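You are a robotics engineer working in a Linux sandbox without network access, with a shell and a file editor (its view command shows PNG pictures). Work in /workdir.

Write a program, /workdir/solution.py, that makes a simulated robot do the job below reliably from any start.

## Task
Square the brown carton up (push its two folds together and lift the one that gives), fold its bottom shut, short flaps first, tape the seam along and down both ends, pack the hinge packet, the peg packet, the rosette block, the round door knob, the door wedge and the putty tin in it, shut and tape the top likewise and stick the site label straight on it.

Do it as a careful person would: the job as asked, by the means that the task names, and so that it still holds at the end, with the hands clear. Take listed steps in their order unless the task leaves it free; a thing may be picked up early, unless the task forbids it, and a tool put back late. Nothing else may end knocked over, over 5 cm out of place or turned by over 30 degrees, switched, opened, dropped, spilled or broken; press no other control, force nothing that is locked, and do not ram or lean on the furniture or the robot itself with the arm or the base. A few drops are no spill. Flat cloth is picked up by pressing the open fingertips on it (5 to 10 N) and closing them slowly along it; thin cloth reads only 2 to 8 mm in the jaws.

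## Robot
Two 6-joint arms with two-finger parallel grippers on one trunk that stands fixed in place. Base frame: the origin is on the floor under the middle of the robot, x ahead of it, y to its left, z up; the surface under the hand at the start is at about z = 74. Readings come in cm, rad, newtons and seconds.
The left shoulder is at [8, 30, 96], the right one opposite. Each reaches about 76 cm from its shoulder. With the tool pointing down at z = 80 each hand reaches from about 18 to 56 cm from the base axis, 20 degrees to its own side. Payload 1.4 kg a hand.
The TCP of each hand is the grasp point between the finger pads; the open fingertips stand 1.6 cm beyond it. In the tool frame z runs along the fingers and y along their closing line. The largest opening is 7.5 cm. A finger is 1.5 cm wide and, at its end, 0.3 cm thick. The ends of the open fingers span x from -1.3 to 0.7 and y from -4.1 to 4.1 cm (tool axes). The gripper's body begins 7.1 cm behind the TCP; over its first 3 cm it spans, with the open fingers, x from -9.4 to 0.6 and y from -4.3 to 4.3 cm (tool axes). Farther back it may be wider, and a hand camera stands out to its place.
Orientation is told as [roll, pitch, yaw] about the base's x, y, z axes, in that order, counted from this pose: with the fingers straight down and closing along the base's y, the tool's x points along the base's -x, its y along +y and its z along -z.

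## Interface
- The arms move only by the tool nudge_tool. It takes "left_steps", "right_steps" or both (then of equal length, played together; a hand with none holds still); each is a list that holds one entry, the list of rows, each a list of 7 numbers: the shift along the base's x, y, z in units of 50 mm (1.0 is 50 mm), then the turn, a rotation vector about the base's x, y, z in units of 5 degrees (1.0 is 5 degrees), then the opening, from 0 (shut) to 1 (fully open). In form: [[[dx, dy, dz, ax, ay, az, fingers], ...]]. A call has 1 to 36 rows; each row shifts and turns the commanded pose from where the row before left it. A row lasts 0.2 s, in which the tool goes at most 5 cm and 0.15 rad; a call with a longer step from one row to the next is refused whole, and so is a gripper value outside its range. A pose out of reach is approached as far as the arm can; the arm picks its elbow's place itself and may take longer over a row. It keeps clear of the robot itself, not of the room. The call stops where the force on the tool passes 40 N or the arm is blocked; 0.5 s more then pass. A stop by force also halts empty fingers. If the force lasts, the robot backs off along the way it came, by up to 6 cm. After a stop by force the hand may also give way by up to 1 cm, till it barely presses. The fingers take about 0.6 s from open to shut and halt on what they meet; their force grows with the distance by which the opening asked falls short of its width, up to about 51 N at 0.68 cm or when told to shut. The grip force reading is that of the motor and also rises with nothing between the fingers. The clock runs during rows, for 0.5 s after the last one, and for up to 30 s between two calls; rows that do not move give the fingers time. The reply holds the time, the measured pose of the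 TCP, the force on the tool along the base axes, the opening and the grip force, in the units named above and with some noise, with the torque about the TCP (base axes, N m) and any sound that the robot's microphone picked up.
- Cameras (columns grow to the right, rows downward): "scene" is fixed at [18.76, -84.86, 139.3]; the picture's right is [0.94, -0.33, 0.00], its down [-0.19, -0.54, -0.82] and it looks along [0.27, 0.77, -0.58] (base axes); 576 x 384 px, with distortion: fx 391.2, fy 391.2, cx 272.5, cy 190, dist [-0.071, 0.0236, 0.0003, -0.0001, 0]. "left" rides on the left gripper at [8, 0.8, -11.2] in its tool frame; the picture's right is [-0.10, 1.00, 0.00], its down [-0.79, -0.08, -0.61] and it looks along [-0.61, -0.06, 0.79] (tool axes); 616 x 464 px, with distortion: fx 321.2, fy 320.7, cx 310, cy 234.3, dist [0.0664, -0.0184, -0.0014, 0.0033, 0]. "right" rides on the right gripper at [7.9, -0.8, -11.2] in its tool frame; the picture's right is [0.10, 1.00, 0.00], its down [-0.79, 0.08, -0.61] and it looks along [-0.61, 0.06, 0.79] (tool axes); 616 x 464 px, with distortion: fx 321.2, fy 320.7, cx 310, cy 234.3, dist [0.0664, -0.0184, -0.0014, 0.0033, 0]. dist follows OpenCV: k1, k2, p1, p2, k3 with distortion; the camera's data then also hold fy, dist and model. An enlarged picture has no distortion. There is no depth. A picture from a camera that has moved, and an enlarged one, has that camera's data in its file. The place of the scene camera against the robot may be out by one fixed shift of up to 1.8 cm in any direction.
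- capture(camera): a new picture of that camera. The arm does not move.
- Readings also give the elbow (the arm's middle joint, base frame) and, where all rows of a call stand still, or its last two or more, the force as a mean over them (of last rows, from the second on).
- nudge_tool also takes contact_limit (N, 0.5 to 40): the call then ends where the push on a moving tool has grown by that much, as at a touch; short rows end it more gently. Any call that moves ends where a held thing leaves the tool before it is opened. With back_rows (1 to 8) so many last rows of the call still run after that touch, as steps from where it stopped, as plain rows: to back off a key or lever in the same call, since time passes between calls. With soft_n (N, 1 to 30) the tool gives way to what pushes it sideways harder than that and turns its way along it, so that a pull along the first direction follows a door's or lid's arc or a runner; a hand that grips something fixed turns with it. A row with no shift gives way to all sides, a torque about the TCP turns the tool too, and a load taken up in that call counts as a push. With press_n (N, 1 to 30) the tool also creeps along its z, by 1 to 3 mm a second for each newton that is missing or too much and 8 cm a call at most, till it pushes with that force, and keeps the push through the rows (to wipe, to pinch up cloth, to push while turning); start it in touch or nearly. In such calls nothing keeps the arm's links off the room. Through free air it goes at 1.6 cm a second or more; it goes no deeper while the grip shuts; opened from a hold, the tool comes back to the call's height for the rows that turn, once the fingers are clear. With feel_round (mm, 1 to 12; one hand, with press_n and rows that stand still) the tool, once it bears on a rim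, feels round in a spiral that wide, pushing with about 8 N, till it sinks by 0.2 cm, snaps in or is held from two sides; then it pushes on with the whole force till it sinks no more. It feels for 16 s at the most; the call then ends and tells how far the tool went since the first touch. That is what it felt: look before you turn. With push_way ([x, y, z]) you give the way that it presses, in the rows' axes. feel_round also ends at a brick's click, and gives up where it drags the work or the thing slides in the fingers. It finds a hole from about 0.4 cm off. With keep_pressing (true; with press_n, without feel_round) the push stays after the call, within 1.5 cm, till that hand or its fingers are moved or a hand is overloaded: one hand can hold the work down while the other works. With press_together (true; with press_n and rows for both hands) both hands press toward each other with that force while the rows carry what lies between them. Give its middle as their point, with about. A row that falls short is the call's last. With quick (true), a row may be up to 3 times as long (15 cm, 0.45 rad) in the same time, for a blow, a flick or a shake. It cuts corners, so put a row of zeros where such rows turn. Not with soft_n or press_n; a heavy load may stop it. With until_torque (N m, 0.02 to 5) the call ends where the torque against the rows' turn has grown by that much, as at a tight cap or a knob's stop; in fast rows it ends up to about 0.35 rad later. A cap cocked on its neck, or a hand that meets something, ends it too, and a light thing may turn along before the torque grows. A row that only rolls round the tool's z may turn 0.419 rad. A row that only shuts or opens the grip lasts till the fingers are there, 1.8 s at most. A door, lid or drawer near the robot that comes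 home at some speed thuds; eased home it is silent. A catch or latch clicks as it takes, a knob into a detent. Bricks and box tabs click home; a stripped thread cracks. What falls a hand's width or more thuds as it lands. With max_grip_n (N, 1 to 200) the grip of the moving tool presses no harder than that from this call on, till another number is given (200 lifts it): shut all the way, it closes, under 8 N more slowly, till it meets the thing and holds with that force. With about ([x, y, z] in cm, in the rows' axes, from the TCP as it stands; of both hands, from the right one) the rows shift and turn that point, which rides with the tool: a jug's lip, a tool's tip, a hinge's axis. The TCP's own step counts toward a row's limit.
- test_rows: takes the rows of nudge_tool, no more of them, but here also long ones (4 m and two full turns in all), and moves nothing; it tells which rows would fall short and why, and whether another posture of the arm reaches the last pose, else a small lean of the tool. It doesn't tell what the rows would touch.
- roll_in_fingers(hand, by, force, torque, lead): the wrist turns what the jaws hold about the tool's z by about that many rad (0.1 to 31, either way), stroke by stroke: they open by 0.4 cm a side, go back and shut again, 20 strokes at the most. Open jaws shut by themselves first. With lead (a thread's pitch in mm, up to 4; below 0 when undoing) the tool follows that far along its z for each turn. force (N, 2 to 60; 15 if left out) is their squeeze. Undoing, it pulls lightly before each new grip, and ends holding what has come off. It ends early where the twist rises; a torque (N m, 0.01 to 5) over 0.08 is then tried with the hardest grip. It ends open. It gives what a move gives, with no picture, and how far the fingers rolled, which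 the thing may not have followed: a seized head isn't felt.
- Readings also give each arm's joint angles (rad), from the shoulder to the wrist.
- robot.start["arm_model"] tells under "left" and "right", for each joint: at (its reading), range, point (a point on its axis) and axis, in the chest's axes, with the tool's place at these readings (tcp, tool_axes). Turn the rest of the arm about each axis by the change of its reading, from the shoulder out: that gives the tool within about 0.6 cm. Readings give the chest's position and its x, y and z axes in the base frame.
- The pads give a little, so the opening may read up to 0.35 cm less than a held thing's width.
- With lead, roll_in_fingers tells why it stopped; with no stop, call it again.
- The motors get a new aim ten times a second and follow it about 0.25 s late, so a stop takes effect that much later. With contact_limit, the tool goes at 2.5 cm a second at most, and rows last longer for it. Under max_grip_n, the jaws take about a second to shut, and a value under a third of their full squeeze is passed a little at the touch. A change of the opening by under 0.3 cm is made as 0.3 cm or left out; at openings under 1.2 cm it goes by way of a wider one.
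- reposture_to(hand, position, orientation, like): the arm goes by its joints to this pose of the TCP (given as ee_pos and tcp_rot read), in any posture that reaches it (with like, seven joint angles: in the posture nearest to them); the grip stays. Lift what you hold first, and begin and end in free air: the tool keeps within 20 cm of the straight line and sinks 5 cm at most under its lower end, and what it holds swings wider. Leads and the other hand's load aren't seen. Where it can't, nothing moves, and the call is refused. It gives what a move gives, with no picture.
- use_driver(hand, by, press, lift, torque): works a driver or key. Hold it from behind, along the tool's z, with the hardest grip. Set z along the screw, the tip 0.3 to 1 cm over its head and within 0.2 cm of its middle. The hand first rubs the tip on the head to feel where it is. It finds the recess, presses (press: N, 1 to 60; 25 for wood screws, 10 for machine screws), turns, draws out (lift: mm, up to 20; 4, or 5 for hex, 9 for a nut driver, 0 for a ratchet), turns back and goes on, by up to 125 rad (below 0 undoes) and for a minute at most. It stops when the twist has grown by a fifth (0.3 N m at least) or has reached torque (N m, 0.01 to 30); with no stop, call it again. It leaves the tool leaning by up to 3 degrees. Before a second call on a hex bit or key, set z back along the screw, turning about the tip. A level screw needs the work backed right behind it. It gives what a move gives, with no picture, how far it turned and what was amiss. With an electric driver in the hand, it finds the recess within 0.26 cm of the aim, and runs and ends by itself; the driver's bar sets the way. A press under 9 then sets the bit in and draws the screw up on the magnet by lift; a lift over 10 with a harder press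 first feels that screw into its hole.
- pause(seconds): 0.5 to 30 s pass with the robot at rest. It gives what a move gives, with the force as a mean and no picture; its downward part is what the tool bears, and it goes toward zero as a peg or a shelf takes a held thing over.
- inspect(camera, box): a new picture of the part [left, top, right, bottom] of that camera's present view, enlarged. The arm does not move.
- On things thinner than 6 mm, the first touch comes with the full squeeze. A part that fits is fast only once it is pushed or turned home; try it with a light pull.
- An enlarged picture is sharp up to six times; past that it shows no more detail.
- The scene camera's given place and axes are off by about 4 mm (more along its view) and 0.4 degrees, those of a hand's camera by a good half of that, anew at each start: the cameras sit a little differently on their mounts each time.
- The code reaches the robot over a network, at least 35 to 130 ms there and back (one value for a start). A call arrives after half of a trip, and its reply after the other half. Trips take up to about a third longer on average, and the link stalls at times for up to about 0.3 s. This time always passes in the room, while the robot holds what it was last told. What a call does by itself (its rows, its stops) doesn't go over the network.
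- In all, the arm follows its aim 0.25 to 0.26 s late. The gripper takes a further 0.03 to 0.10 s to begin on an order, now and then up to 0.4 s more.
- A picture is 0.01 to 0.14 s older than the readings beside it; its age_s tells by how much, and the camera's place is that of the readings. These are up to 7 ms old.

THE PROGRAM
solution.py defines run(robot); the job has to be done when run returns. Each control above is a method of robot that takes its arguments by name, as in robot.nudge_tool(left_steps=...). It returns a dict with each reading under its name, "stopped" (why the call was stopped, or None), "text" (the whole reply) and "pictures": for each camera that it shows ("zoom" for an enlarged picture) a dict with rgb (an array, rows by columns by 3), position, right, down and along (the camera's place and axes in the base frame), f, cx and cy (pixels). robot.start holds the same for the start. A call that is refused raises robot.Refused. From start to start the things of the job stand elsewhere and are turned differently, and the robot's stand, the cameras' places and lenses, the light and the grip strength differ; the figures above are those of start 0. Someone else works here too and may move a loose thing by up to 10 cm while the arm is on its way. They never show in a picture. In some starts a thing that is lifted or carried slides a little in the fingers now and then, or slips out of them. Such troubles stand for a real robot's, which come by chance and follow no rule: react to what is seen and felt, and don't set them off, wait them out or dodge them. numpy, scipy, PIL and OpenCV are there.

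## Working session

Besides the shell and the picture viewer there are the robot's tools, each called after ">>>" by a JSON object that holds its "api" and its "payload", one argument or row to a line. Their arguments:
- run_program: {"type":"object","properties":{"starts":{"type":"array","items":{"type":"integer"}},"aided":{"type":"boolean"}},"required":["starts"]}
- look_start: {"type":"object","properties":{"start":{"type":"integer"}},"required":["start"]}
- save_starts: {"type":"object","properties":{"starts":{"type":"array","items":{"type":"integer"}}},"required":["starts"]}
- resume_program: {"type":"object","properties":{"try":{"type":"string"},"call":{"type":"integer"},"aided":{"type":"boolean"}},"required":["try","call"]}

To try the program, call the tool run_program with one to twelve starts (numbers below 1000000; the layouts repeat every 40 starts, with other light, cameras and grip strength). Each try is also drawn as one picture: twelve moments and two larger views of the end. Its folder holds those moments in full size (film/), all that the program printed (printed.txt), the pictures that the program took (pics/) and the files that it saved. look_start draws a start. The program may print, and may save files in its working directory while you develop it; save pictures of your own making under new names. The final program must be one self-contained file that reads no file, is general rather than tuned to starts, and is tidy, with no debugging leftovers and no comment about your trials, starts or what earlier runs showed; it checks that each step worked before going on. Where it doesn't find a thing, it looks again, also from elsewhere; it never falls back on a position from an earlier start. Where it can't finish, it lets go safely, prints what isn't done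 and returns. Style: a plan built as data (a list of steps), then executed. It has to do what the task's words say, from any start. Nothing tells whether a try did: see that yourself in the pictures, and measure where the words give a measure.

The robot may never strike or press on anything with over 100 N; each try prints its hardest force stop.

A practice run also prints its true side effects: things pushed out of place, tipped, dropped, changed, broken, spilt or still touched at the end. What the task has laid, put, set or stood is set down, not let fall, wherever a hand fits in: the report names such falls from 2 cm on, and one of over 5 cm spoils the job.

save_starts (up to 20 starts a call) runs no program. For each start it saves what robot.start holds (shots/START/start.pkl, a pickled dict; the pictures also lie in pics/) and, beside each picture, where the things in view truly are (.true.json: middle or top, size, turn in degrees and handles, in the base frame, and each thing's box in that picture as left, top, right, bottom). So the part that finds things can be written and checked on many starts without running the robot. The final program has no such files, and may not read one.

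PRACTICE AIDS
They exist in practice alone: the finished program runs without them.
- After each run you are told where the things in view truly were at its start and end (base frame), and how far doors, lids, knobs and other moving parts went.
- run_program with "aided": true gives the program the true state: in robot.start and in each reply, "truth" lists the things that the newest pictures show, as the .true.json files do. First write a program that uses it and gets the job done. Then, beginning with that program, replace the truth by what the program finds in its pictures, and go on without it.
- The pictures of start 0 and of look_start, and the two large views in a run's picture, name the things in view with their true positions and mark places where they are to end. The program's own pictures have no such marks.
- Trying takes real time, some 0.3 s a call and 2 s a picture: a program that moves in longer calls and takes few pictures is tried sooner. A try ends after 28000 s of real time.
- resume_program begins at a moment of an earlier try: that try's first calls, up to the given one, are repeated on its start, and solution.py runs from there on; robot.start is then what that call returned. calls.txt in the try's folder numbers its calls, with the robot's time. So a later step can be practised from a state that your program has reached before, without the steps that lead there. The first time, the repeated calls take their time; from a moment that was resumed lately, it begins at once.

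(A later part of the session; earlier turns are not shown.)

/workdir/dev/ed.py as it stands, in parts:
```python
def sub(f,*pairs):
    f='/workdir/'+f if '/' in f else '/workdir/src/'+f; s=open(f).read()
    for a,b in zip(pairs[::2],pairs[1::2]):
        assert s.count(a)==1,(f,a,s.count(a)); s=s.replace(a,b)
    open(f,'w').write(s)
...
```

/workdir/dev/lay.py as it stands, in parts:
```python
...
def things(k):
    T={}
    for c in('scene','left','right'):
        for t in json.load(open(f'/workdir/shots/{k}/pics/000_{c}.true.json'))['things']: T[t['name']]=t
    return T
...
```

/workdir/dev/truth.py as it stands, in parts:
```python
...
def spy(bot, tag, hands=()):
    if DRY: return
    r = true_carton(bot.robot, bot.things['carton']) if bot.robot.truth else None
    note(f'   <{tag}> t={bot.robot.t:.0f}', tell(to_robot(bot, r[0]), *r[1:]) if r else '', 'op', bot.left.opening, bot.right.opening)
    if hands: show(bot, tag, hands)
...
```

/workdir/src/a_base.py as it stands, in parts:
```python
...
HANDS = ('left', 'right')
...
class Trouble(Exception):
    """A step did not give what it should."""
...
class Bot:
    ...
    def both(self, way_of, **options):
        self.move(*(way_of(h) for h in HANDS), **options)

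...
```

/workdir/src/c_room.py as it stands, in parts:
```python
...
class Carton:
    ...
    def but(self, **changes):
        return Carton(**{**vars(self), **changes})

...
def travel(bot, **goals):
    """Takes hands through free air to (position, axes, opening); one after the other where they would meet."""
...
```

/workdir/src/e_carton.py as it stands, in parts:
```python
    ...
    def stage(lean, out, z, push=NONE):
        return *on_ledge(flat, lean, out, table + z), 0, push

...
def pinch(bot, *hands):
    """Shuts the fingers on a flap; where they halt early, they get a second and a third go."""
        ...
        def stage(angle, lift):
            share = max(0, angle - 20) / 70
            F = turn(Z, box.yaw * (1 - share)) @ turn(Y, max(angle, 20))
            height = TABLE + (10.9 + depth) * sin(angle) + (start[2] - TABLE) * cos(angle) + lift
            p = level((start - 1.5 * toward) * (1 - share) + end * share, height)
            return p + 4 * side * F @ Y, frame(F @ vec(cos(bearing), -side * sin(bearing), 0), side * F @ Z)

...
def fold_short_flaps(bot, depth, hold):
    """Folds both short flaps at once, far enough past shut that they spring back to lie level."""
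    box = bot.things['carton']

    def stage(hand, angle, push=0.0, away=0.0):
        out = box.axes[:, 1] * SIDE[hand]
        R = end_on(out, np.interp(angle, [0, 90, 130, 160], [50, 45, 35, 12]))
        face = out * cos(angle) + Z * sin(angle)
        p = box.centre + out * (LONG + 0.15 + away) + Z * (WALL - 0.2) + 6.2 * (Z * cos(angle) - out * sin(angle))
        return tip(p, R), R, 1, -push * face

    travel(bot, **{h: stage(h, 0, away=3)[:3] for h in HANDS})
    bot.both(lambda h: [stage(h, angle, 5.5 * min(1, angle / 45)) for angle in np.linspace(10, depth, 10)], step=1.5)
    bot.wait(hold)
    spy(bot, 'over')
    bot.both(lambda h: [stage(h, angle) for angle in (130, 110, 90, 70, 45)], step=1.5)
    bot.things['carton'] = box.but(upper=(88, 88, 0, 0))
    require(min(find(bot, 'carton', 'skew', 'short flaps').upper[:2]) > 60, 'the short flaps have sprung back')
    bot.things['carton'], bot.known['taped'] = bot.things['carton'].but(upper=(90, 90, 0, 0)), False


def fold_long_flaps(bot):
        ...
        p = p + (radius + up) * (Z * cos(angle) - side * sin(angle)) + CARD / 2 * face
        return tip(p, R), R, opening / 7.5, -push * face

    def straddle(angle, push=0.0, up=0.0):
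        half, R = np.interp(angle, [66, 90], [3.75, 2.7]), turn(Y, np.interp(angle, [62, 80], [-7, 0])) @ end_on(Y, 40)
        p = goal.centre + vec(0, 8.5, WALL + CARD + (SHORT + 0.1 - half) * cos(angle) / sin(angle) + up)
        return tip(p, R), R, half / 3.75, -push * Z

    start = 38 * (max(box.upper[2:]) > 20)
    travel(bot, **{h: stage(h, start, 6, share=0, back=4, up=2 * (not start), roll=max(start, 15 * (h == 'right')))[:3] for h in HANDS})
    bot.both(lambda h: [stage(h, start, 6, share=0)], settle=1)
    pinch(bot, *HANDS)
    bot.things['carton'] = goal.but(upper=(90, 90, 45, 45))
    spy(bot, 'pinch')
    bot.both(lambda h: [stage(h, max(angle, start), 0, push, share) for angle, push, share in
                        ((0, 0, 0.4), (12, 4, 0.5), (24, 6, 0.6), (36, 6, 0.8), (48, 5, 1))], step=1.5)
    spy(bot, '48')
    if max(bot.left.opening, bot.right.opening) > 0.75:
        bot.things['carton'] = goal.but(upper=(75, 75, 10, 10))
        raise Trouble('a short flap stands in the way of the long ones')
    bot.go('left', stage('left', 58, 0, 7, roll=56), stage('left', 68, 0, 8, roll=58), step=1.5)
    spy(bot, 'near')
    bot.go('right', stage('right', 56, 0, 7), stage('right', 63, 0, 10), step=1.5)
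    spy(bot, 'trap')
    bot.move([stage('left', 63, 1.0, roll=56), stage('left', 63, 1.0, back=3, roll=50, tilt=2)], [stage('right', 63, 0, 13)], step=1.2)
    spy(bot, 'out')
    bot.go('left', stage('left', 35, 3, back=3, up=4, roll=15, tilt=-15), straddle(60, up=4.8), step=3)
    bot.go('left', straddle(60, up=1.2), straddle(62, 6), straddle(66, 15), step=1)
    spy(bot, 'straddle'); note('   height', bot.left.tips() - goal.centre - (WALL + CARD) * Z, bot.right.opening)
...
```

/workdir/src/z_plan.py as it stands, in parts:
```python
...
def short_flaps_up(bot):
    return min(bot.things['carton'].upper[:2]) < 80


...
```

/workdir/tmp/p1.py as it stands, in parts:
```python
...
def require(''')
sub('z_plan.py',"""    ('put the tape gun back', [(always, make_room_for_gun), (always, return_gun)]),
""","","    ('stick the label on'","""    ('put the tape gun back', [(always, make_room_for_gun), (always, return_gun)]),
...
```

```bash
cd /workdir; cat src/c_room.py | sed -n 1,140p; cat dev/aid.py; cat dev/truth.py | head -80
```

```text
# ---------------------------------------------------------------- the things and the room between them

LONG, SHORT, WALL, FLAP, CARD = 12.0, 8.5, 5.05, 8.4, 0.35
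ITEMS = {'hinge packet': (8.0, 4.8, 2.8), 'peg packet': (7.5, 4.5, 3.4), 'rosette block': (5.6, 5.6, 2.4),
         'round door knob': (4.8, 4.8, 3.9), 'door wedge': (8.4, 3.6, 3.0), 'putty tin': (5.4, 5.4, 3.4)}
TURNS = {'hinge packet': 180, 'peg packet': 180, 'rosette block': 90, 'round door knob': 0, 'door wedge': 360, 'putty tin': 0}
SIZES = {**ITEMS, 'gun': (30.7, 12.5, 5.8), 'feeder': (15.2, 12.0, 7.5)}


def prism(corners, foot, top, paint):
    """The faces and edges of an upright prism; `top` may give each corner a height of its own."""
    low, high = (np.column_stack([corners, np.broadcast_to(z, len(corners))]) for z in (foot, top))
    n, after = len(corners), np.roll(np.arange(len(corners)), -1)
    faces = [*np.stack([low, low[after], high[after], high], 1)] + [high[[i, i + 1, n - 2 - i, n - 1 - i]] for i in range(n // 2 - 1)]
    edges = [np.stack(ends, 1) for ends in [(low, low[after]), (high, high[after])] + [(low, high)] * (n == 4)]
    return np.array(faces), np.vstack(edges), [paint] * len(faces)


def slab(x0, x1, width, foot, top, paint, y=0.0):
    return prism([(x, y + s * width / 2) for x, s in ((x0, -1), (x0, 1), (x1, 1), (x1, -1))], foot, top, paint)


def drum(radius, foot, top, paint, x=0.0, y=0.0):
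    return prism([(x + radius * cos(a), y + radius * sin(a)) for a in range(0, 360, 30)], foot, top, paint)


SHAPES = {
    'hinge packet': [slab(-4, 4, 4.8, 0, 2.8, 'blue')],
    'peg packet': [slab(-3.75, 3.75, 4.5, 0, 3.4, 'green')],
    'rosette block': [slab(-2.8, 2.8, 5.6, 0, 2.0, 'mahogany')],
    'round door knob': [drum(2.2, 0, 0.4, 'black'), drum(2.42, 2.4, 3.2, 'black')],
    'door wedge': [slab(-4.2, 4.2, 3.6, 0, [3.4, 3.4, 0.3, 0.3], 'pine')],
    'putty tin': [drum(2.74, 0, 3.4, 'red')],
    'gun': [slab(-15.35, -3, 3.0, 1.7, 4.1, 'blue', -1.7), drum(5.5, 0.5, 5.3, 'orange', 3.4, 0.8),
            drum(3.7, 5.3, 5.4, 'blue', 3.4, 0.8), drum(1.2, 0.4, 5.4, None, 14.15, -5.05)],
    'feeder': [slab(-4.4, 7.6, 11.8, 0, 7.3, None), slab(-6.7, 4.7, 7.6, 7.5, 7.51, 'white')],
}


class Thing:
    """An upright block of the given size, by default standing on the table."""

    def __init__(self, size, place, yaw=0.0, foot=TABLE, name=None):
        self.size, self.yaw, self.name = np.array(size, float), yaw, name
        self.centre = level(place, foot + size[2] / 2)

    @property
    def axes(self):
        return turn(Z, self.yaw)

    @property
    def foot(self):
        return self.centre[2] - self.size[2] / 2

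    def block(self):
        return self

    def distance(self, points):
        beyond = np.abs((points - self.centre) @ self.axes) - self.size / 2
        return norm(np.maximum(beyond, 0)) + np.minimum(beyond.max(-1), 0)

    def varied(self, change):
        """Shifted along x and y, turned and, with a fourth figure, raised by so many millimetres."""
        return Thing(self.size, self.centre + vec(*change[:2], 0), wrap(self.yaw + change[2]), self.foot + sum(change[3:4]) / 10, self.name)

    def shape(self):
        faces, edges, paints = (np.concatenate(part) for part in zip(*SHAPES[self.name]))
        origin = level(self.centre, self.foot)
        return origin + faces @ self.axes.T, origin + edges @ self.axes.T, paints


class Carton:
    """The carton as twelve panels. Its own x runs along the short walls, y along the long ones, z to the upper end.

    A pitch of -90 lays that end toward the robot; a skew of -90 folds the walls flat.
    Flap angles (0 open, 90 shut) are those of the left, right, near and far flap.
    """

    def __init__(self, place, yaw, pitch=0.0, skew=0.0, upper=(0, 0, 0, 0), lower=(0, 0, 0, 0)):
        self.place, self.yaw, self.pitch, self.skew = level(place, TABLE), yaw, pitch, skew
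        self.upper, self.lower = np.array(upper, float), np.array(lower, float)

    def but(self, **changes):
        return Carton(**{**vars(self), **changes})

    @property
    def axes(self):
        return turn(Z, self.yaw) @ turn(Y, self.pitch)

    @property
    def centre(self):
        return self.place + Z * (CARD / 2 - (self.own_panels() @ self.axes[2]).min())

    def own_panels(self):
        short = vec(cos(self.skew), sin(self.skew), 0)
        walls = [(s * LONG * Y, short, SHORT, s * np.cross(short, Z), WALL - 0.2) for s in (1, -1)]
        walls += [(s * SHORT * short, Y, LONG, -s * X, WALL + 0.15) for s in (-1, 1)]
        walls = [(mid - inward * CARD / 2, along, half, inward, hinge) for mid, along, half, inward, hinge in walls]
        panels = [[mid + along * half * i + Z * hinge * j for i, j in ((-1, -1), (1, -1), (1, 1), (-1, 1))]
                  for mid, along, half, _, hinge in walls]
        for end, angles in ((Z, self.upper), (-Z, self.lower)):
            for (mid, along, half, inward, hinge), angle in zip(walls, angles):
                flap = FLAP * (end * cos(angle) + inward * sin(angle))
                panels.append([mid + end * hinge + along * (half - 0.3) * i + flap * j
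                               for i, j in ((-1, 0), (1, 0), (1, 1), (-1, 1))])
        return np.array(panels)

    def panels(self):
        return self.centre + self.own_panels() @ self.axes.T

    def varied(self, change):
        return self.but(place=self.place + vec(*change[:2], 0), yaw=self.yaw + change[2],
                        skew=max(-88.0, self.skew + change[3]), upper=np.minimum(self.upper + change[4:8], [170, 170, 91, 91]))

    def shape(self):
        panels = self.panels()
        normals = np.cross(panels[:, 1] - panels[:, 0], panels[:, 3] - panels[:, 0])[:, None]
        faces = np.vstack([panels + side * normals / norm(normals)[..., None] for side in (CARD / 2, -CARD / 2)])
        return faces, np.stack([faces, np.roll(faces, -1, 1)], 2).reshape(-1, 2, 3), np.array(['card'] * 24)

    def block(self):
        corners = (self.panels().reshape(-1, 3) - self.place) @ turn(Z, self.yaw)
        low, high = corners.min(0) - CARD / 2, corners.max(0) + CARD / 2
        return Thing(high - low, self.place + turn(Z, self.yaw) @ (low + high) / 2, self.yaw)


PLATFORM = Thing((29, 91, 10.2), (2.5, 0), foot=76)
FINGER = np.array([(0.4, -1.3), (-0.4, -1.3), (0.3, 0), (-1.5, 0), (0.1, 1.3), (-2.6, 1.3), (-0.2, 2.6), (-3.9, 2.6),
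                   (-0.4, 4.2), (-3, 4.2), (-5.7, 4.2), (-8.3, 5.2)])
PALM = np.array([(x, y, -7, 1.8) for x in (-1, -4.4, -7.8) for y in (-2.7, 0, 2.7)]
                + [(-4.4, 0, z, 3.1) for z in (-10.5, -13.5, -16.6)]
                + [(8, 0, -11.2, 1.8), (5, 0, -11, 0.8), (2, 0, -11, 0.8)])


def line(a, b, count):
    return np.linspace(a, b, count)




# ================================================================ DEV ONLY
import builtins, resource, copy, glob, pickle, time, traceback
np.set_printoptions(precision=2, suppress=True, linewidth=170, legacy='1.25')
DRY = globals().get('DRY', False)
LOG = open('log.txt', 'w'); LAG = open('lag.txt', 'w')
import sys, types
SOL = sys.modules['sol'] = types.ModuleType('sol')
for _c in (Thing, Carton, Label): _c.__module__ = 'sol'; setattr(SOL, _c.__name__, _c)
def note(*a):
    builtins.print(*[round(float(v), 2) if isinstance(v, (float, np.floating)) else v for v in a], file=LOG, flush=True)
class Proxy:
    def __init__(s, robot):
        s.robot, s.start, s.Refused = robot, robot.start, robot.Refused
        s.truth, s.fresh, s.calls, s.last, s.t, s.reply = {}, {}, 0, 0, robot.start['t'], robot.start
        s.take(robot.start)
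    def take(s, r):
        if r.get('truth'):
            s.fresh = {t['name']: t for t in r['truth']}; s.truth.update(s.fresh)
        if 'left_ee_pos' in r:
            s.t, s.last, s.reply = r['t'], s.calls, r
            odd = [l for l in r['text'].split('\n') if l and not l.startswith(('t:', 'left_', 'right_', 'chest', 'stops so far', 'left joints allow', 'right joints allow'))]
            if odd: note('   !! t=%.0f' % s.t, ' | '.join(odd)[:240], '||', r['stopped'] or '')
        return r
    def __getattr__(s, name):
        def call(**k):
            try: r = getattr(s.robot, name)(**k)
            except s.Refused as e: note('   !! REFUSED', name, str(e)[:200]); raise
            s.calls += 1
            return s.take(r)
        return call
VIEWS = []
class DevBot(Bot):
    def look(b, camera):
        v = Bot.look(b, camera)
        v.truth, v.t, v.tag, v.sum = b.robot.fresh, b.robot.t, b.known.get('tag'), int(v.rgb.sum())
        VIEWS.append(v)
        if 'survey' not in b.known and len(VIEWS) > 22: VIEWS[:-30] = [o if isinstance(o, dict) else light(o) for o in VIEWS[:-30]]
        for old in VIEWS[22:-8]: getattr(old, 'maps', {}).clear()
        return v
    def send(b, goals):
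        b.goal = {h: g[-1] for h, g in goals.items()}
        return Bot.send(b, goals)
    def take(b, reply):
        Bot.take(b, reply)
        for h, (p, R, _) in getattr(b, 'goal', {}).items() if not DRY else ():
            a = b.arm[h]; d, r = norm(p - a.read_at[0]), np.degrees(norm(rotvec(R @ a.read_at[1].T)))
            if d > 2.5 or r > 6 or reply['stopped']: builtins.print(b.robot.calls, f"t={reply['t']:.1f}", b.known.get('tag'), h, f'dp={d:.1f} dR={r:.1f}', np.degrees(joints(h, p, R)[0] - joints(h, *a.read_at)[0]).round(1), np.degrees(joints(h, p, R)[0]).round(), reply[h + '_contact_force'], (reply['stopped'] or '')[:60], file=LAG, flush=True)
        return reply
    def solve(b, hand, p, R, opening):
        if DRY: DRY(b, hand, p, R, opening)
        return Bot.solve(b, hand, p, R, opening) if not DRY else joints(hand, p, R)[0]
def show(b, tag='', hands=HANDS):
    if DRY: return
    for h in hands:
        a = b.arm[h]; p, R = a.pose(); r = b.robot.reply
        note(f"[{tag}] t={b.robot.t:.0f} {h[0]} p={p.round(1)} dp={(p - a.aim[0]).round(1)} dR={np.degrees(rotvec(R @ a.aim[1].T)).round(0)} P={a.felt().round(1)} op={a.opening} q={np.degrees(a.angles()).round().astype(int)} lag={np.degrees(joints(h, *a.sent)[0] + a.offset - a.angles()).round().astype(int)}")
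def light(v):
    if isinstance(v, dict): return v
    w = copy.copy(v); w.rgb = w.free = w.maps = None; w.shape = v.rgb.shape if v.rgb is not None else v.shape
    return w.__dict__
class Stop(BaseException): pass
def dev_play(robot, plan, attempts=3):
    global ATTEMPTS, recover
    ATTEMPTS = attempts
    P = Proxy(robot); b = DevBot(P); first = [0]; snaps = {}
    if P.t > .2:
        found = [(abs(t - P.t) + sum(norm(v['at'][h] - b.arm[h].read_at[0]) for h in HANDS), -i, t, f)
                 for i, f in enumerate(sorted(glob.glob('/workdir/runs/*/index.pkl'))) for t, v in pickle.load(open(f, 'rb')).items()]
        gap, _, t, f = min(found); S = pickle.load(open(f.replace('index', 'state'), 'rb'))[t]
        note('resumed', f, t, gap, S['name'])
        for h in HANDS: b.arm[h].__dict__.update(S['arms'][h])
        b.known, first[0], P.calls, P.truth = S['known'], S['k'] + 1, S['call'], {**S['truth'], **P.truth}
        b.things, b.lost = S['things'], S.get('lost', {})
        first[0] = globals().get('FIRST', first[0]); b.known['mend'] = S['name'].startswith('FAILED')
    def snap(k, name):
        known = {n: v for n, v in b.known.items() if n not in ('survey', 'last views')}
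        snaps[P.t] = copy.deepcopy(dict(at={h: b.arm[h].read_at[0] for h in HANDS}, arms={h: b.arm[h].__dict__ for h in HANDS}, known=known, things=b.things, lost=b.lost, k=k, name=name, call=P.last, truth=P.truth))
    def wrap_step(k, step, k0):
        def action(b, *args):
            b.known['tag'] = step.__name__; t0 = time.process_time(); first[0] = 0
            try: step(b, *args)
            except Exception as e:
                note('FAILED in', k, step.__name__, 't=%.0f call=%d' % (P.t, P.last), repr(e), '' if isinstance(e, Trouble) else traceback.format_exc()[-600:], '|', ' < '.join(f'{f.name}:{f.lineno}' for f in traceback.extract_tb(e.__traceback__)[:0:-1]))
                if DRY: builtins.print('FAILED in', step.__name__, traceback.format_exc()[-700:] if not isinstance(e, Trouble) else e); raise Stop
                snap(k0[0] - 1, 'FAILED ' + step.__name__); show(b, 'fail'); P.capture(camera='scene')
                if not isinstance(e, (Trouble, P.Refused)) or P.t > globals().get('LIMIT', 3000): raise Stop
                raise
            note(f'== {k} {step.__name__} t={P.t:.1f} call={P.last} cpu={time.process_time() - t0:.0f} mb={resource.getrusage(0).ru_maxrss // 1024}')
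            if DRY: DRY(b, None, step.__name__)
            elif k >= 0: snap(k, step.__name__)
        return action
    k, k0, plain = 0, [0], recover; recover = wrap_step(-1, plain, k0)
    try:
        for aim, steps in plan:
            k0[0] = k; wrapped = [((lambda b, c=c, i=k + i: i >= first[0] and c(b)), wrap_step(k + i, a, k0), *args) for i, (c, a, *args) in enumerate(steps)]
            k += len(steps)
            if k <= first[0]: continue
            if b.known.pop('mend', False): wrapped.insert(0, (lambda b, once=[1]: once and once.pop(), recover))
            trouble = carry_out(b, aim, wrapped)
            if trouble:
                note('GAVE UP', aim, repr(trouble))
                if not isinstance(trouble, Doubt): break
        else: wrap_step(k, let_go, k0)(b); note('ALL DONE')
    except (Stop, Trouble): pass
    recover = plain
    if not DRY:
        pickle.dump(snaps, open('state.pkl', 'wb')); pickle.dump({t: dict(at=v['at']) for t, v in snaps.items()}, open('index.pkl', 'wb'))
        pickle.dump(dict(views=[light(v) for v in VIEWS], truth=P.truth, offset={h: b.arm[h].offset for h in HANDS}), open('views.pkl', 'wb'))


# ================================================================ DEV: truth stand-ins
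def true_carton(P, like):
    return true_carton_(P.fresh, like) or true_carton_(P.truth, like)
def true_carton_(T, like):
    """Carton from the truth, labelled like the expected one."""
    T = {tuple(n.split()[2:]): t for n, t in T.items() if n.startswith('brown carton') and 'inside' not in n}
    sk = [t['now'] if 'back' not in n else 180 - t['now'] for n, t in T.items() if n[-1:] == ('wall',)]
    skew = (np.mean(sk) if sk else like.skew + 90) - 90
    names = ('left', 'right', 'front', 'back')
    ang = lambda end: [T[(w, end, 'flap')]['now'] if (w, end, 'flap') in T else np.nan for w in names]
    c = Carton((0, 0), 0, 0, skew, np.nan_to_num(ang('bottom')), np.nan_to_num(ang('top')))
    own = c.own_panels().mean(1)
    keys = [('left', 'wall'), ('right', 'wall'), (), ('back', 'wall')] + [(w, e, 'flap') for e in ('bottom', 'top') for w in names]
    use = [i for i, k in enumerate(keys) if k in T]
    if len(use) < 3: return None
    A, B = own[use], np.array([T[keys[i]]['centre'] for i in use])
    C = Rotation.align_vectors(B - B.mean(0), A - A.mean(0))[0].as_matrix(); m = B.mean(0) - C @ A.mean(0)
    best = None
    for F, order in ((np.eye(3), [0, 1, 2, 3]), (np.diag([-1., -1, 1]), [1, 0, 3, 2]), (np.diag([-1., 1, -1]), [0, 1, 3, 2]), (np.diag([1., -1, -1]), [1, 0, 2, 3])):
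        fit = np.trace(like.axes.T @ C @ F)
        if best is None or fit > best[0]: best = (fit, F, order)
    _, F, order = best; C = C @ F; flip = F[2, 2] < 0
    up, lo = [np.array(ang(e))[order] for e in (('top', 'bottom') if flip else ('bottom', 'top'))]
    out = Carton(m, heading(C[:, 1]) - 90, like.pitch, -skew if flip else skew, np.where(np.isnan(up), like.upper, up), np.where(np.isnan(lo), like.lower, lo))
    out.yaw = wrap(out.yaw)
    return out, m[2] - out.centre[2], np.degrees(norm(rotvec(out.axes.T @ C)))
def tell(c, dz=0, tilt=0):
    return f'xy={c.place[:2].round(1)} yaw={c.yaw:.0f} skew={c.skew:.0f} up={c.upper.round().astype(int)} lo={c.lower.round().astype(int)}' + (f' DZ={dz:.1f} TILT={tilt:.0f}' if abs(dz) > .3 or tilt > 2.5 else '')
def spy(bot, tag, hands=()):
    if DRY: return
    r = true_carton(bot.robot, bot.things['carton']) if bot.robot.truth else None
    note(f'   <{tag}> t={bot.robot.t:.0f}', tell(to_robot(bot, r[0]), *r[1:]) if r else '', 'op', bot.left.opening, bot.right.opening)
    if hands: show(bot, tag, hands)
ALIAS = {'gun': 'blue tape gun', 'feeder': 'site label'}
def true_thing(T, name):
    t = T.get(ALIAS.get(name, name))
    if not t: return None
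    p = vec(*t['centre'])
    if name == 'feeder': return Thing(SIZES[name], p + turn(Z, t['yaw'] + 90) @ X, t['yaw'] + 90, name=name)
    return Thing(SIZES[name], p, t['yaw'], t['foot_top_z'][0], name=name)
def to_robot(bot, t):
    tf = bot.known.get('tf', NONE); F = turn(Z, tf[2])
    if isinstance(t, Carton): return t.but(place=F @ t.place + vec(*tf[:2], 0), yaw=t.yaw + tf[2])
    return Thing(t.size, F @ t.centre + vec(*tf[:2], 0), t.yaw + tf[2], t.foot, t.name)
def seen(bot, name, thing, merit, views=()):
    for v in views: v.expect, v.found, v.name = bot.things[name], thing, name
    s, P = '', bot.robot
    if name == 'carton':
        r = true_carton(P, thing) if P.truth else None
        if not r and 'brown carton' in P.truth and not views:
            c = P.truth['brown carton']; r = Carton(vec(*c['centre']) + 8.5 * turn(Z, c['yaw']) @ X, c['yaw'] + 90, -90, -88), 0, 0
        if r and 'tf' not in bot.known:
            d = wrap(thing.yaw - r[0].yaw); bot.known['tf'] = np.r_[(thing.place - turn(Z, d) @ r[0].place)[:2], d]; note('tf', bot.known['tf'], 'edges', np.round(bot.known['edges']))
        if r:
            t = to_robot(bot, r[0]); s = f' | err {(thing.place - t.place)[:2].round(1)} {wrap(thing.yaw - t.yaw):.0f} sk {thing.skew - t.skew:.0f} fl {(thing.upper - t.upper).round().astype(int)} lo {t.lower.round().astype(int)}' + (f' DZ={r[1]:.1f} TILT={r[2]:.0f}' if abs(r[1]) > .3 or r[2] > 2.5 else '')
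        return note(f'   seen {tell(thing).split(" lo=")[0]} m={merit:.2f}{getattr(merit, "parts", "")}{s}')
    t = true_thing(P.truth, name)
    if t:
        t = to_robot(bot, t); e = thing.centre - t.centre; a = wrap(thing.yaw - t.yaw, TURNS.get(name, 360) or 1e-3); s = f' | err {e[:2].round(1)} {a:.0f}'
        if not views and norm(e) < 1 and abs(a) < 5 and merit > 0.03: return
    elif not views and merit > 0.03: return
    note(f'   seen {name} {thing.centre[:2].round(1)} {thing.yaw:.0f} m={merit:.2f}{getattr(merit, "parts", "")}{s}')
def spy_gun(bot, tag):
    if DRY or 'blue tape gun' not in bot.robot.truth: return
    g = bot.robot.truth['blue tape gun']; tf = bot.known['tf']; M = lambda p: turn(Z, tf[2]) @ vec(*p) + vec(*tf[:2], 0); c = M(g['centre']); fresh = '' if 'blue tape gun' in bot.robot.fresh else 'STALE'
    if 'gun' in bot.things: return note(f'   <{tag}>', fresh, 'off', (c - bot.things['gun'].centre).round(1), 'yaw', wrap(g['yaw'] + tf[2] - bot.things['gun'].yaw), 'tilt', g['tilt'])
    p, R = bot.right.pose(); shift, axes = bot.known['gun in hand']; G = R @ axes; o = p + R @ shift
    d = M(g['handles'][0]) - c; r = np.cross(unit(G @ vec(-9.3, -1.74, 0)), unit(d)); true = c + spin(r) @ G @ ROLLER
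    t = true_carton(bot.robot, bot.things['carton']); box = to_robot(bot, t[0]); top = level(box.centre, bot.things['carton'].centre[2]) + (WALL + CARD) * Z
    note(f'   <{tag}> t={bot.robot.t:.0f}', fresh, 'centre err', (G.T @ (c - o)).round(1), 'rot', np.degrees(G.T @ r).round(), *(('roller', (box.axes.T @ (true - top)).round(1), 'P', bot.right.felt().round(), tell(to_robot(bot, t[0]), *t[1:])) if G[2, 0] < -.7 else ()))
def spy_item(bot, name, tag, want):
    P = bot.robot
    if DRY or name not in P.truth: return
    t = to_robot(bot, true_thing(P.truth, name)); F = want.axes if TURNS[name] else np.eye(3)
    note(f'   <{tag}> t={P.t:.0f}', name[:5], '' if name in P.fresh else 'STALE', 'err', ((t.centre - want.centre) @ np.eye(3))[:2].round(1), 'dz', t.foot - want.foot, 'yaw', round(wrap(t.yaw - want.yaw, TURNS[name] or 1e-3)), 'tilt', P.truth[name].get('tilt'), 'op', bot.left.opening)
def spy_label(bot, tag, box=None):
    if DRY: return
    P = bot.robot
```

```bash
cd /workdir; grep -n "taped'" src/*.py; grep -n "seen\|FAILED\|<4\|<pinch\|<over\|==" runs/105_start14/log.txt | cut -c1-200 | head -50; cat dev/ed.py; cat dev/x4.py
```

```text
src/e_carton.py:260:    bot.things['carton'], bot.known['taped'] = bot.things['carton'].but(upper=(90, 90, 0, 0)), False
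src/g_tape.py:232:    bot.known['taped'] = True
src/y_mend.py:42:        if box.upper[2] > 20 and not bot.known['taped']:
2:   <pinch> t=855 xy=[40.2 -1. ] yaw=-2 skew=2 up=[80 86 -1  1] lo=[90 90 90 90] op 0.27 0.27
3:   <48> t=858 xy=[42.3 -5.8] yaw=-14 skew=0 up=[81 86 18 16] lo=[90 90 90 90] op 0.9 1.32
4:FAILED in 35 fold_long_flaps t=858 call=397 Trouble('a short flap stands in the way of the long ones')  | fold_long_flaps:1505
8:   seen xy=[41.4 -6. ] yaw=-9 skew=0 up=[81 81 20  6] m=0.34[  0.54   0.9  213.03] | err [0.1 0. ] 0 sk -1 fl [ 1 -5  1  2] lo [90 90 90 90]
9:== -1 recover t=878.3 call=406 cpu=2 mb=194
10:FAILED in 35 fold_long_flaps t=888 call=412 Trouble('a flap is not in the fingers')  | require:38 < pinch:1371 < fold_long_flaps:1497
13:   seen xy=[42.7 -6.2] yaw=-9 skew=0 up=[90 90 50 57] m=0.22[  0.42   0.87 239.89] | err [0.1 0.1] 0 sk -1 fl [10  4 31 53] lo [90 90 90 90]
14:== -1 recover t=905.6 call=420 cpu=2 mb=206
15:FAILED in 35 fold_long_flaps t=915 call=426 Trouble('a flap is not in the fingers')  | require:38 < pinch:1371 < fold_long_flaps:1497
18:   seen xy=[43.6 -6.2] yaw=-10 skew=0 up=[90 90 50 55] m=0.21[  0.41   0.86 277.95] | err [0. 0.] -0 sk -1 fl [10  4 31 51] lo [90 90 90 90]
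19:== -1 recover t=931.8 call=434 cpu=1 mb=221
20:FAILED in 35 fold_long_flaps t=941 call=440 Trouble('a flap is not in the fingers')  | require:38 < pinch:1371 < fold_long_flaps:1497
def sub(f,*pairs):
    f='/workdir/'+f if '/' in f else '/workdir/src/'+f; s=open(f).read()
    for a,b in zip(pairs[::2],pairs[1::2]):
        assert s.count(a)==1,(f,a,s.count(a)); s=s.replace(a,b)
    open(f,'w').write(s)
def redo(f,name,text):
    """replace a top-level def"""
    import re
    f='/workdir/'+f if '/' in f else '/workdir/src/'+f; s=open(f).read(); m=re.search(r'^(def|class) '+name+r'\b.*?(?=^\S|\Z)',s,re.S|re.M); assert m,name
    tail=s[m.end():]; open(f,'w').write(s[:m.start()]+text.strip('\n')+('\n\n\n' if tail else '\n')+tail)
LIMIT=1150
def run(robot): dev_play(robot, PLAN[:16], 4)
```

```bash
cd /workdir; cat src/a_base.py
```

```text
"""Makes up a flat carton, packs it, tapes it shut and labels it, with two arms.

Lengths are in cm, angles in degrees (joint angles in rad), forces in N; all in the base frame.
"""
import re
from contextlib import suppress
from functools import cache

import cv2
import numpy as np
from scipy.sparse import coo_matrix
from scipy.sparse.csgraph import connected_components
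from scipy.spatial.distance import cdist
from scipy.spatial.transform import Rotation

TABLE = 74.0
HANDS = ('left', 'right')
SIDE = {'left': 1.0, 'right': -1.0}
X, Y, Z = np.eye(3)
NONE = np.zeros(3)
DOWN = np.diag([-1.0, 1.0, -1.0])


class Trouble(Exception):
    """A step did not give what it should."""


class Doubt(Trouble):
    """A result does not look right, but the rest of the job can go on."""


class Shifted(Trouble):
    """A thing does not lie as the plan for it had assumed; nothing has been touched yet."""


def require(condition, message, kind=Trouble):
    if not condition:
        raise kind(message)


# ---------------------------------------------------------------- geometry

def vec(*values):
    return np.array(values, float)


def norm(v):
    return np.linalg.norm(v, axis=-1)


def unit(v):
    return np.asarray(v, float) / norm(v)


def sin(degrees):
    return np.sin(np.radians(degrees))


def cos(degrees):
    return np.cos(np.radians(degrees))


def wrap(degrees, period=360):
    return (degrees + period / 2) % period - period / 2


def heading(v):
    return np.degrees(np.arctan2(v[1], v[0]))


def level(p, z):
    return vec(p[0], p[1], z)


def spin(v):
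    """Rotation matrix of a rotation vector."""
    return cv2.Rodrigues(np.asarray(v, float))[0]


def rotvec(R):
    return Rotation.from_matrix(R).as_rotvec()


def turn(axis, degrees):
    return spin(unit(axis) * np.radians(degrees))


def rpy(roll=0.0, pitch=0.0, yaw=0.0):
    """Tool axes, counted from fingers down; a negative pitch points them ahead."""
    return turn(Z, yaw) @ turn(Y, pitch) @ turn(X, roll) @ DOWN


def frame(z, y):
    x = unit(np.cross(y, z))
    return np.column_stack([x, np.cross(unit(z), x), unit(z)])


def tip(p, R):
    """The TCP for fingertips at p."""
    return p - 1.6 * R[:, 2]


# ---------------------------------------------------------------- the arms

LIMITS = np.array([[-2.58, 3.01], [-1.53, 2.05], [0.04, 3.05], [-1.53, 1.53], [0.04, 3.10], [-2.05, 2.05]])
STIFFNESS = vec(80, 80, 80, 11, 10, 10)
SLACK = vec(0.007, 0.020, 0.017, 0.017, 0.013, 0.013)
WRIST = vec(4.4, 0, 16.63)


def chain(hand, q):
    """Tool position and axes, and each joint's point and axis, at the joint angles q."""
    s = SIDE[hand]
    axes = [-s * Z, Y, Y, Y, s * X, s * Z]
    links = [vec(6, 30 * s, 96), 2 * X, 26.4 * Z, vec(24.5, 0, 6.0), -7.4 * Z, NONE]
    p, R, points, ways = NONE, np.eye(3), [], []
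    for link, axis, angle in zip(links, axes, q - vec(0, 0, 1, 1, 1, 0) * np.pi / 2):
        p = p + R @ link
        points.append(p)
        ways.append(R @ axis)
        R = R @ spin(axis * angle)
    R = R @ DOWN
    return p + R @ WRIST, R, np.array(points), np.array(ways)


def joints(hand, p, R):
    """Joint angles for a tool pose, and their least distance from a limit (below 0: out of reach)."""
    s = SIDE[hand]
    w = p - R @ WRIST - vec(6, 30 * s, 96)
    azimuth = np.arctan2(w[1], w[0])
    L = spin(-azimuth * Z) @ R
    side = np.arcsin(np.clip(L[1, 2], -1, 1))
    pitch = (np.arctan2(-L[2, 2], L[0, 2]) + 2.0) % (2 * np.pi) - 2.0
    M = (spin((pitch - np.pi / 2) * Y) @ spin(side * X)).T @ L @ DOWN
    r, h = np.hypot(w[0], w[1]) - 2 - 7.4 * np.cos(pitch), w[2] + 7.4 * np.sin(pitch)
    d, upper, lower = np.hypot(r, h), 26.4, np.hypot(24.5, 6.0)
    bend = np.arccos(np.clip((d * d - upper ** 2 - lower ** 2) / (2 * upper * lower), -1, 1))
    shoulder = np.arctan2(r, h) - np.arctan2(lower * np.sin(bend), upper + lower * np.cos(bend))
    elbow = bend + np.arctan2(6.0, 24.5)
    q = vec(-s * azimuth, shoulder, elbow, pitch - shoulder - elbow + np.pi / 2, np.pi / 2 + s * side,
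            s * np.arctan2(M[1, 0], M[0, 0]))
    return q, min(np.min(q - LIMITS[:, 0]), np.min(LIMITS[:, 1] - q), (upper + lower - d) / 5)


def read_pose(reading, hand):
    return np.array(reading[hand + '_ee_pos']), rpy(*np.degrees(reading[hand + '_tcp_rot']))


class Arm:
    """One arm: where it is meant to be, and the command that brings its soft joints there."""

    def __init__(self, hand, reading):
        self.hand = hand
        self.offset, self.mount, self.table = np.zeros(6), np.zeros(6), None
        self.grip = min(1.0, reading[hand + '_opening'] / 7.5)
        self.read(reading)
        self.sent, self.astray = self.read_at, False
        self.restart()
        self.hold(None)

    def hold(self, name, spheres=(), load=(0.0, NONE), point=1.2 * Z):
        """Notes what the hand holds: the spheres that fill it, its weight and middle, and its work point, in tool axes."""
        self.holds, self.width, self.load, self.point = name, self.opening, load, point
        self.held = np.reshape(spheres, (-1, 4))

    def has_lost(self, text):
        return self.holds and (f'({self.hand} hand): the held thing left' in text or self.opening < self.width / 2 - 0.05)

    def read(self, reading):
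        self.read_at = read_pose(reading, self.hand)
        self.opening = reading[self.hand + '_opening']

    def restart(self):
        self.aim, self.way, self.bias, self.push = self.pose(), np.zeros(6), np.zeros(6), NONE

    def angles(self):
        return joints(self.hand, *self.read_at)[0] + self.offset

    def pose(self):
        return chain(self.hand, self.angles())[:2]

    def tips(self):
        p, R = self.pose()
        return p + 1.6 * R[:, 2]

    def idle(self):
        """The opening for a way through free air."""
        return 0 if self.holds else 1

    def levers(self, q, point):
        p, R, points, axes = chain(self.hand, q)
        return np.cross(axes, p + R @ point - points) / 100

    def felt(self):
        """The hand's push on its work, from how far the joints trail their command."""
        q = self.angles()
        lag = joints(self.hand, *self.sent)[0] + self.offset - q - SLACK * self.way
        torque = STIFFNESS * lag - self.levers(q, self.load[1])[:, 2] * self.load[0]
        weight = 1 / (STIFFNESS * SLACK + 0.2)
        return np.linalg.lstsq(self.levers(q, self.point) * weight[:, None], torque * weight, rcond=None)[0]

    def command(self, q, push):
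        """The pose to ask for; where a joint meets its limit, the others keep the work point in place."""
        torque = self.levers(q, self.point) @ push + self.levers(q, self.load[1])[:, 2] * self.load[0]
        wish = q - self.offset + SLACK * self.way + self.bias + torque / STIFFNESS
        held = np.clip(wish, LIMITS[:, 0], LIMITS[:, 1])
        if np.any(held != wish):
            levers = self.levers(q, self.point).T
            held[:3] += np.linalg.lstsq(levers[:, :3], levers @ (wish - held), rcond=0.08)[0]
        return chain(self.hand, held)[:2]


def swing(hand, start, end, lift=0.0):
    """Waypoints from one pose to another, evenly through the joints."""
    q0, q1 = joints(hand, *start)[0], joints(hand, *end)[0]
    count = int(np.abs(q1 - q0).max() / 0.12) + 1
    way = []
    for share in np.arange(1, count + 1) / count:
        p, R = chain(hand, q0 + (q1 - q0) * share)[:2]
        way.append((p + Z * lift * np.sin(np.pi * share), R))
    return way


def finely(poses, stages):
    """The stages, with as many between them as keep every row within the robot's longest step."""
    fine = []
    for stage in stages:
        steps = [(p - p0, rotvec(R @ R0.T)) for (p0, R0, *_), (p, R, _) in zip(poses, stage)]
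        count = max(int(max(norm(shift) / 4.9, norm(angle) / 0.147)) + 1 for shift, angle in steps)
        fine += [[(p - shift * rest, spin(-angle * rest) @ R, opening) for (p, R, opening), (shift, angle) in zip(stage, steps)]
                 for rest in np.arange(count)[::-1] / count]
        poses = stage
    return fine


def rows_of(start, goals):
    return [np.r_[(p - p0) / 5, np.degrees(rotvec(R @ R0.T)) / 5, opening].tolist()
            for (p0, R0, *_), (p, R, opening) in zip([start, *goals], goals)]


class Bot:
    """The robot, with its readings and pictures put right by what the survey has found."""

    def __init__(self, robot):
        self.robot = robot
        self.arm = {h: Arm(h, robot.start) for h in HANDS}
        self.left, self.right = self.arm['left'], self.arm['right']
        self.heard = ''
        self.known = {}
        self.things = {}
        self.lost = {}

    def take(self, reply):
        for arm in self.arm.values():
            arm.read(reply)
        self.heard += ''.join(re.findall(r'heard:(.*\w)', reply['text']))
        return reply

    def wait(self, seconds):
        self.take(self.robot.pause(seconds=seconds))

    def send(self, goals):
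        """Plays (position, axes, opening) goals for each hand.

        Any stop sets the commands of both hands to their readings. After a harmless one they are taken up again.
        """
        hands, todo, mishaps = list(goals), list(zip(*goals.values())), 0
        while todo:
            arms = [self.arm[h] for h in hands]
            todo = finely([arm.sent for arm in arms], todo)
            size = int(np.ceil(len(todo) / np.ceil(len(todo) / 36)))
            rows = {arm.hand + '_steps': [rows_of(arm.sent, part)] for arm, part in zip(arms, zip(*todo[:size]))}
            reply = self.take(self.robot.nudge_tool(**rows))
            stop, short = reply['stopped'] or '', 'out of reach' in reply['text']
            cut = re.search(r'row (\d+)', stop or reply['text']) if stop or short else None
            size = min(size, int(cut[1])) if cut else size
            for arm, (p, R, opening) in zip(arms, todo[size - 1]):
                arm.sent, arm.grip = (p, R), opening
                if f'{arm.hand} hand out of reach' in reply['text']:
                    arm.sent, arm.astray = arm.command(arm.angles(), arm.push), True
            if stop:
                still = [arm for arm in self.arm.values() if arm not in arms]
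                hands += [arm.hand for arm in still]
                todo = [(*stage, *((*arm.sent, arm.grip) for arm in still)) for stage in todo]
                for arm in self.arm.values():
                    arm.sent = arm.read_at
            emptied = [arm for arm in self.arm.values() if arm.has_lost(reply['text'])]
            mishaps += 3 if stop else bool(cut)
            if emptied or mishaps > 8 or stop and not re.search('left the tool|was blocked;', stop):
                for h in hands:
                    self.arm[h].restart()
                for arm in emptied:
                    self.lose(arm)
                raise Trouble('a move was stopped')
            todo = todo[size - bool(stop):]
            if len(todo) == 1 and '(right hand): the arm was blocked' in stop and self.right.load[0]:
                last = dict(zip(hands, todo[0]))
                self.set_command(self.right, *last['right'][:2])
                hands, todo = ['left'], [(last['left'],)]

    def set_command(self, arm, p, R):
        """Commands a pose near the present one outright, also where a load makes the arm trail it by far."""
        with suppress(self.robot.Refused):
            angles = Rotation.from_matrix(R @ DOWN).as_euler('xyz')
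            self.take(self.robot.reposture_to(hand=arm.hand, position=p.tolist(), orientation=angles.tolist()))
            arm.sent, arm.astray = (p, R), False

    def lose(self, arm):
        """Notes where a thing has slipped out of a hand."""
        name, (p, R) = arm.holds, arm.pose()
        self.lost[name] = p + R @ arm.load[1]
        arm.hold(None)
        raise Trouble(f'the {name} has slipped from the fingers')

    def move(self, left=None, right=None, step=3.0, turn_step=0.11, rest=0, settle=0):
        """Straight legs through waypoints (position, axes, opening, push); None keeps a value."""
        ways = {h: way for h, way in zip(HANDS, (left, right)) if way is not None}
        goals = {h: [] for h in ways}
        now = {h: (*self.arm[h].aim, self.arm[h].grip, self.arm[h].push) for h in ways}
        q = {h: joints(h, *self.arm[h].aim)[0] for h in ways}
        for k in range(max(len(way) for way in ways.values())):
            given = {h: (*(way[k] if k < len(way) else ()), *[None] * 4) for h, way in ways.items()}
            to = {h: [old if new is None else new for old, new in zip(now[h], given[h])] for h in ways}
            legs = {h: (to[h][0] - now[h][0], rotvec(to[h][1] @ now[h][1].T), to[h][3] - now[h][3]) for h in ways}
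            count = max(int(max(norm(shift) / step, norm(angle) / turn_step, norm(push) / 2.5) - 1e-6) + 1
                        for shift, angle, push in legs.values())
            for h, (shift, angle, push) in legs.items():
                arm = self.arm[h]
                for share in np.arange(1, count + 1) / count:
                    ahead = self.solve(h, now[h][0] + shift * share, spin(angle * share) @ now[h][1], to[h][2])
                    arm.way = np.clip(arm.way + (ahead - q[h]) / 0.002, -1, 1)
                    q[h] = ahead
                    goals[h].append((*arm.command(ahead, now[h][3] + push * share), to[h][2]))
            now = to
        for h in ways:
            goals[h] += goals[h][-1:] * rest
            self.arm[h].aim, self.arm[h].push = tuple(now[h][:2]), now[h][3]
        self.send(goals)
        for _ in range(settle):
            self.settle(ways)

    def regain(self):
        """In free air: gives a hand whose command is no longer known exactly a new one."""
        for arm in self.arm.values():
            if (arm.astray or norm(arm.pose()[0] - arm.aim[0]) > 3) and not norm(arm.push):
                self.set_command(arm, *arm.sent)

    def solve(self, hand, p, R, opening):
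        q, margin = joints(hand, p, R)
        require(margin > -0.2, f'the {hand} hand cannot reach {np.round(p)}')
        return q

    def settle(self, hands):
        """Takes out what friction has left between the aim and the readings."""
        goals = {}
        for h in hands:
            arm = self.arm[h]
            p, R = arm.pose()
            if norm(p - arm.aim[0]) > 0.12 or norm(rotvec(R @ arm.aim[1].T)) > 0.02:
                q = joints(h, *arm.aim)[0]
                gap = np.clip(q - arm.angles(), -0.05, 0.05)
                off = np.abs(gap) > 0.0015
                arm.bias = arm.bias + off * gap * np.where(gap * arm.way > 0, 0.9, 0.4)
                arm.way = np.where(off, np.sign(gap), arm.way)
                goals[h] = [(*arm.command(q, arm.push), arm.grip)] * 2
        if goals:
            self.send(goals)

    def go(self, hand, *way, **options):
        self.move(**{hand: way}, **options)

    def both(self, way_of, **options):
        self.move(*(way_of(h) for h in HANDS), **options)

    def look(self, hand):
        return View(hand, self.robot.capture(camera=hand)['pictures'][hand], self.arm)
```

```bash
cd /workdir; cat > tmp/e.py <<'EOF'
import sys; sys.path.insert(0,'dev')
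from ed import *
sub('e_carton.py',
"""    bot.things['carton'] = box.but(upper=(88, 88, 0, 0))
""","""    leaning = box.upper[2:] * bot.known.pop('jammed', False)
    bot.things['carton'] = box.but(upper=(88, 88, *leaning))
""",
"""bot.things['carton'].but(upper=(90, 90, 0, 0)), False""","""bot.things['carton'].but(upper=(90, 90, *leaning)), False""",
"""    start = 38 * (max(box.upper[2:]) > 20)
    travel(bot, **{h: stage(h, start, 6, share=0, back=4, up=2 * (not start), roll=max(start, 15 * (h == 'right')))[:3] for h in HANDS})
    bot.both(lambda h: [stage(h, start, 6, share=0)], settle=1)
    pinch(bot, *HANDS)
    bot.things['carton'] = goal.but(upper=(90, 90, 45, 45))
    spy(bot, 'pinch')
    bot.both(lambda h: [stage(h, max(angle, start), 0, push, share) for angle, push, share in
                        ((0, 0, 0.4), (12, 4, 0.5), (24, 6, 0.6), (36, 6, 0.8), (48, 5, 1))], step=1.5)
    spy(bot, '48')
    if max(bot.left.opening, bot.right.opening) > 0.75:
        bot.things['carton'] = goal.but(upper=(75, 75, 10, 10))
        raise Trouble('a short flap stands in the way of the long ones')
""","""    start = dict(zip(HANDS, np.clip(box.upper[2:], 0, 38)))
    travel(bot, **{h: stage(h, angle, 6, share=0, back=4, up=2 - angle / 19, roll=max(angle, 15 * (h == 'right')))[:3]
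                   for h, angle in start.items()})
    bot.both(lambda h: [stage(h, start[h], 6, share=0)], settle=1)
    pinch(bot, *HANDS)
    bot.things['carton'] = goal.but(upper=(90, 90, 45, 45))
    spy(bot, 'pinch')
    bot.both(lambda h: [stage(h, max(angle, start[h]), 0, push, share) for angle, push, share in
                        ((0, 0, 0.4), (12, 4, 0.5), (24, 6, 0.6), (36, 6, 0.8), (48, 5, 1))], step=1.5)
    spy(bot, '48')
    if max(bot.left.opening, bot.right.opening) > 0.75:
        bot.things['carton'], bot.known['jammed'] = goal.but(upper=(82, 82, 12, 12)), True
        raise Trouble('a short flap stands in the way of the long ones')
""")
sub('z_plan.py', """    return min(bot.things['carton'].upper[:2]) < 80
""", """    return min(bot.things['carton'].upper[:2]) < 70 or 'jammed' in bot.known
""")
sub('y_mend.py', "if box.upper[2] > 20 and not", "if box.upper[2] > 60 and not")
EOF
python3 tmp/e.py; dev/b.sh dev/x4.py; grep -n "upper=" src/*.py | cut -c1-170
```

```text
src/c_room.py:81:    def __init__(self, place, yaw, pitch=0.0, skew=0.0, upper=(0, 0, 0, 0), lower=(0, 0, 0, 0)):
src/c_room.py:115:                        skew=max(-88.0, self.skew + change[3]), upper=np.minimum(self.upper + change[4:8], [170, 170, 91, 91]))
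src/e_carton.py:238:    bot.things['carton'] = box.but(place=place, yaw=0.0, skew=0.0, upper=(15, 15, 0, 0))
src/e_carton.py:259:    bot.things['carton'] = box.but(upper=(88, 88, *leaning))
src/e_carton.py:261:    bot.things['carton'], bot.known['taped'] = bot.things['carton'].but(upper=(90, 90, *leaning)), False
src/e_carton.py:268:    goal = box.but(place=taping_place(bot), yaw=0.0, skew=0.0, upper=[90] * 4)
src/e_carton.py:292:    bot.things['carton'] = goal.but(upper=(90, 90, 45, 45))
src/e_carton.py:298:        bot.things['carton'], bot.known['jammed'] = goal.but(upper=(82, 82, 12, 12)), True
src/f_turn.py:71:    bot.things['carton'] = goal.but(pitch=-90.0, skew=-box.skew, upper=box.lower, lower=[90] * 4)
src/y_mend.py:43:            bot.things['carton'] = box.but(upper=(90, 90, 48, 48))
```

>>> {"api": "resume_program", "payload": {
  "try": "101_start14",
  "call": 392,
  "aided": true
}}

```text
start 14: the program ran to its end; ended at 1087 s after 75 calls; force stops 0; side effects: site carton back top is still touched; site carton front top is still touched; picture: runs/106_start14/film.png
truly, at the start (base frame, cm): brown carton middle [53.4, 9.0, 74.2], turned -83.0 degrees; hinge packet middle [31.2, 4.0, 75.4], turned 144.0 degrees; brown carton inside top [48.9, 8.4, 82.8], turned -83.0 degrees; peg packet middle [53.2, 50.0, 75.7], turned 44.0 degrees; rosette block middle [31.8, 38.0, 75.2], turned -95.0 degrees; round door knob middle [33.5, 28.1, 75.9], turned -126.0 degrees; door wedge middle [42.9, 31.1, 75.5], turned -76.0 degrees; putty tin middle [36.4, 46.3, 75.7], turned -65.0 degrees; site label middle [30.2, -48.5, 81.5], turned -84.0 degrees; brown carton back bottom flap middle [46.2, -9.0, 75.2], turned to 0.0 degrees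 (shut 90.0, open 0.0); brown carton front bottom flap middle [44.1, 7.8, 74.2], turned to 0.0 degrees (shut 90.0, open 0.0); brown carton right bottom flap middle [47.1, -12.5, 74.5], turned to -0.0 degrees (shut 90.0, open 0.0); brown carton left bottom flap middle [44.0, 11.4, 74.9], turned to 0.0 degrees (shut 90.0, open 0.0); brown carton back wall middle [55.5, -7.8, 75.2], turned to 178.0 degrees (shut 90.0, open 0.0); brown carton left wall middle [52.9, 12.5, 74.9], turned to 2.0 degrees (shut 90.0, open 0.0); blue tape gun middle [46.5, -27.5, 76.9], turned -4.0 degrees
truly, at the end (base frame, cm): brown carton middle [34.1, -4.0, 79.2], turned 75.0 degrees; site label middle [30.2, -48.5, 81.5], turned -84.0 degrees; brown carton right top flap middle [44.6, 1.6, 84.6], turned to 80.9 degrees (shut 90.0, open 0.0); brown carton left top flap middle [40.5, -13.7, 84.2], turned to 85.6 degrees (shut 90.0, open 0.0); brown carton back top flap middle [50.0, -8.0, 88.5], turned to 14.0 degrees (shut 90.0, open 0.0); brown carton front top flap middle [35.6, -4.3, 88.4], turned to 19.9 degrees (shut 90.0, open 0.0); brown carton right wall middle [45.6, 5.7, 79.2], turned to 89.5 degrees (shut 90.0, open 0.0); brown carton left wall middle [39.5, -17.9, 79.2], turned to 89.5 degrees (shut 90.0, open 0.0); brown carton back wall middle [51.0, -8.2, 79.2], turned to 90.5 degrees (shut 90.0, open 0.0); brown carton right bottom flap middle [44.5, 1.5, 74.5], turned to 89.7 degrees (shut 90.0, open 0.0); label feeder middle [32.8, -48.2, 77.7], turned -84.0 degrees; carton leaflet middle [82.5, -3.5, 87.3], turned -92.0 degrees; blue tape gun middle [48.6, -59.0, 76.9], turned 29.0 degrees
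truly, parts that move: brown carton back bottom flap turns from 90 (shut) to 0 (open) degrees: 0 at the start, 0 to 0 on the way, 0 at the end; brown carton front bottom flap turns from 90 (shut) to 0 (open) degrees: 0 at the start, 0 to 90 on the way, 90 at the end; brown carton right bottom flap turns from 90 (shut) to 0 (open) degrees: -0 at the start, -0 to 89.7 on the way, 89.7 at the end; brown carton left bottom flap turns from 90 (shut) to 0 (open) degrees: 0 at the start, 0 to 0 on the way, 0 at the end; brown carton back wall turns from 90 (shut) to 0 (open) degrees: 178 at the start, 90.2 to 178 on the way, 90.5 at the end; brown carton left wall turns from 90 (shut) to 0 (open) degrees: 2 at the start, 2 to 89.7 on the way, 89.5 at the end; brown carton front top flap turns from 90 (shut) to 0 (open) degrees: 0.6 at the start, -1.1 to 39.2 on the way, 19.9 at the end; brown carton left top flap turns from 90 (shut) to 0 (open) degrees: 85.7 at the start, 85.6 to 140.8 on the way, 85.6 at the end
Trying again to fold the top shut and tape its seam: a short flap stands in the way of the long ones.
Trying again to fold the top shut and tape its seam: a short flap stands in the way of the long ones.
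Trying again to fold the top shut and tape its seam: a short flap stands in the way of the long ones.
```

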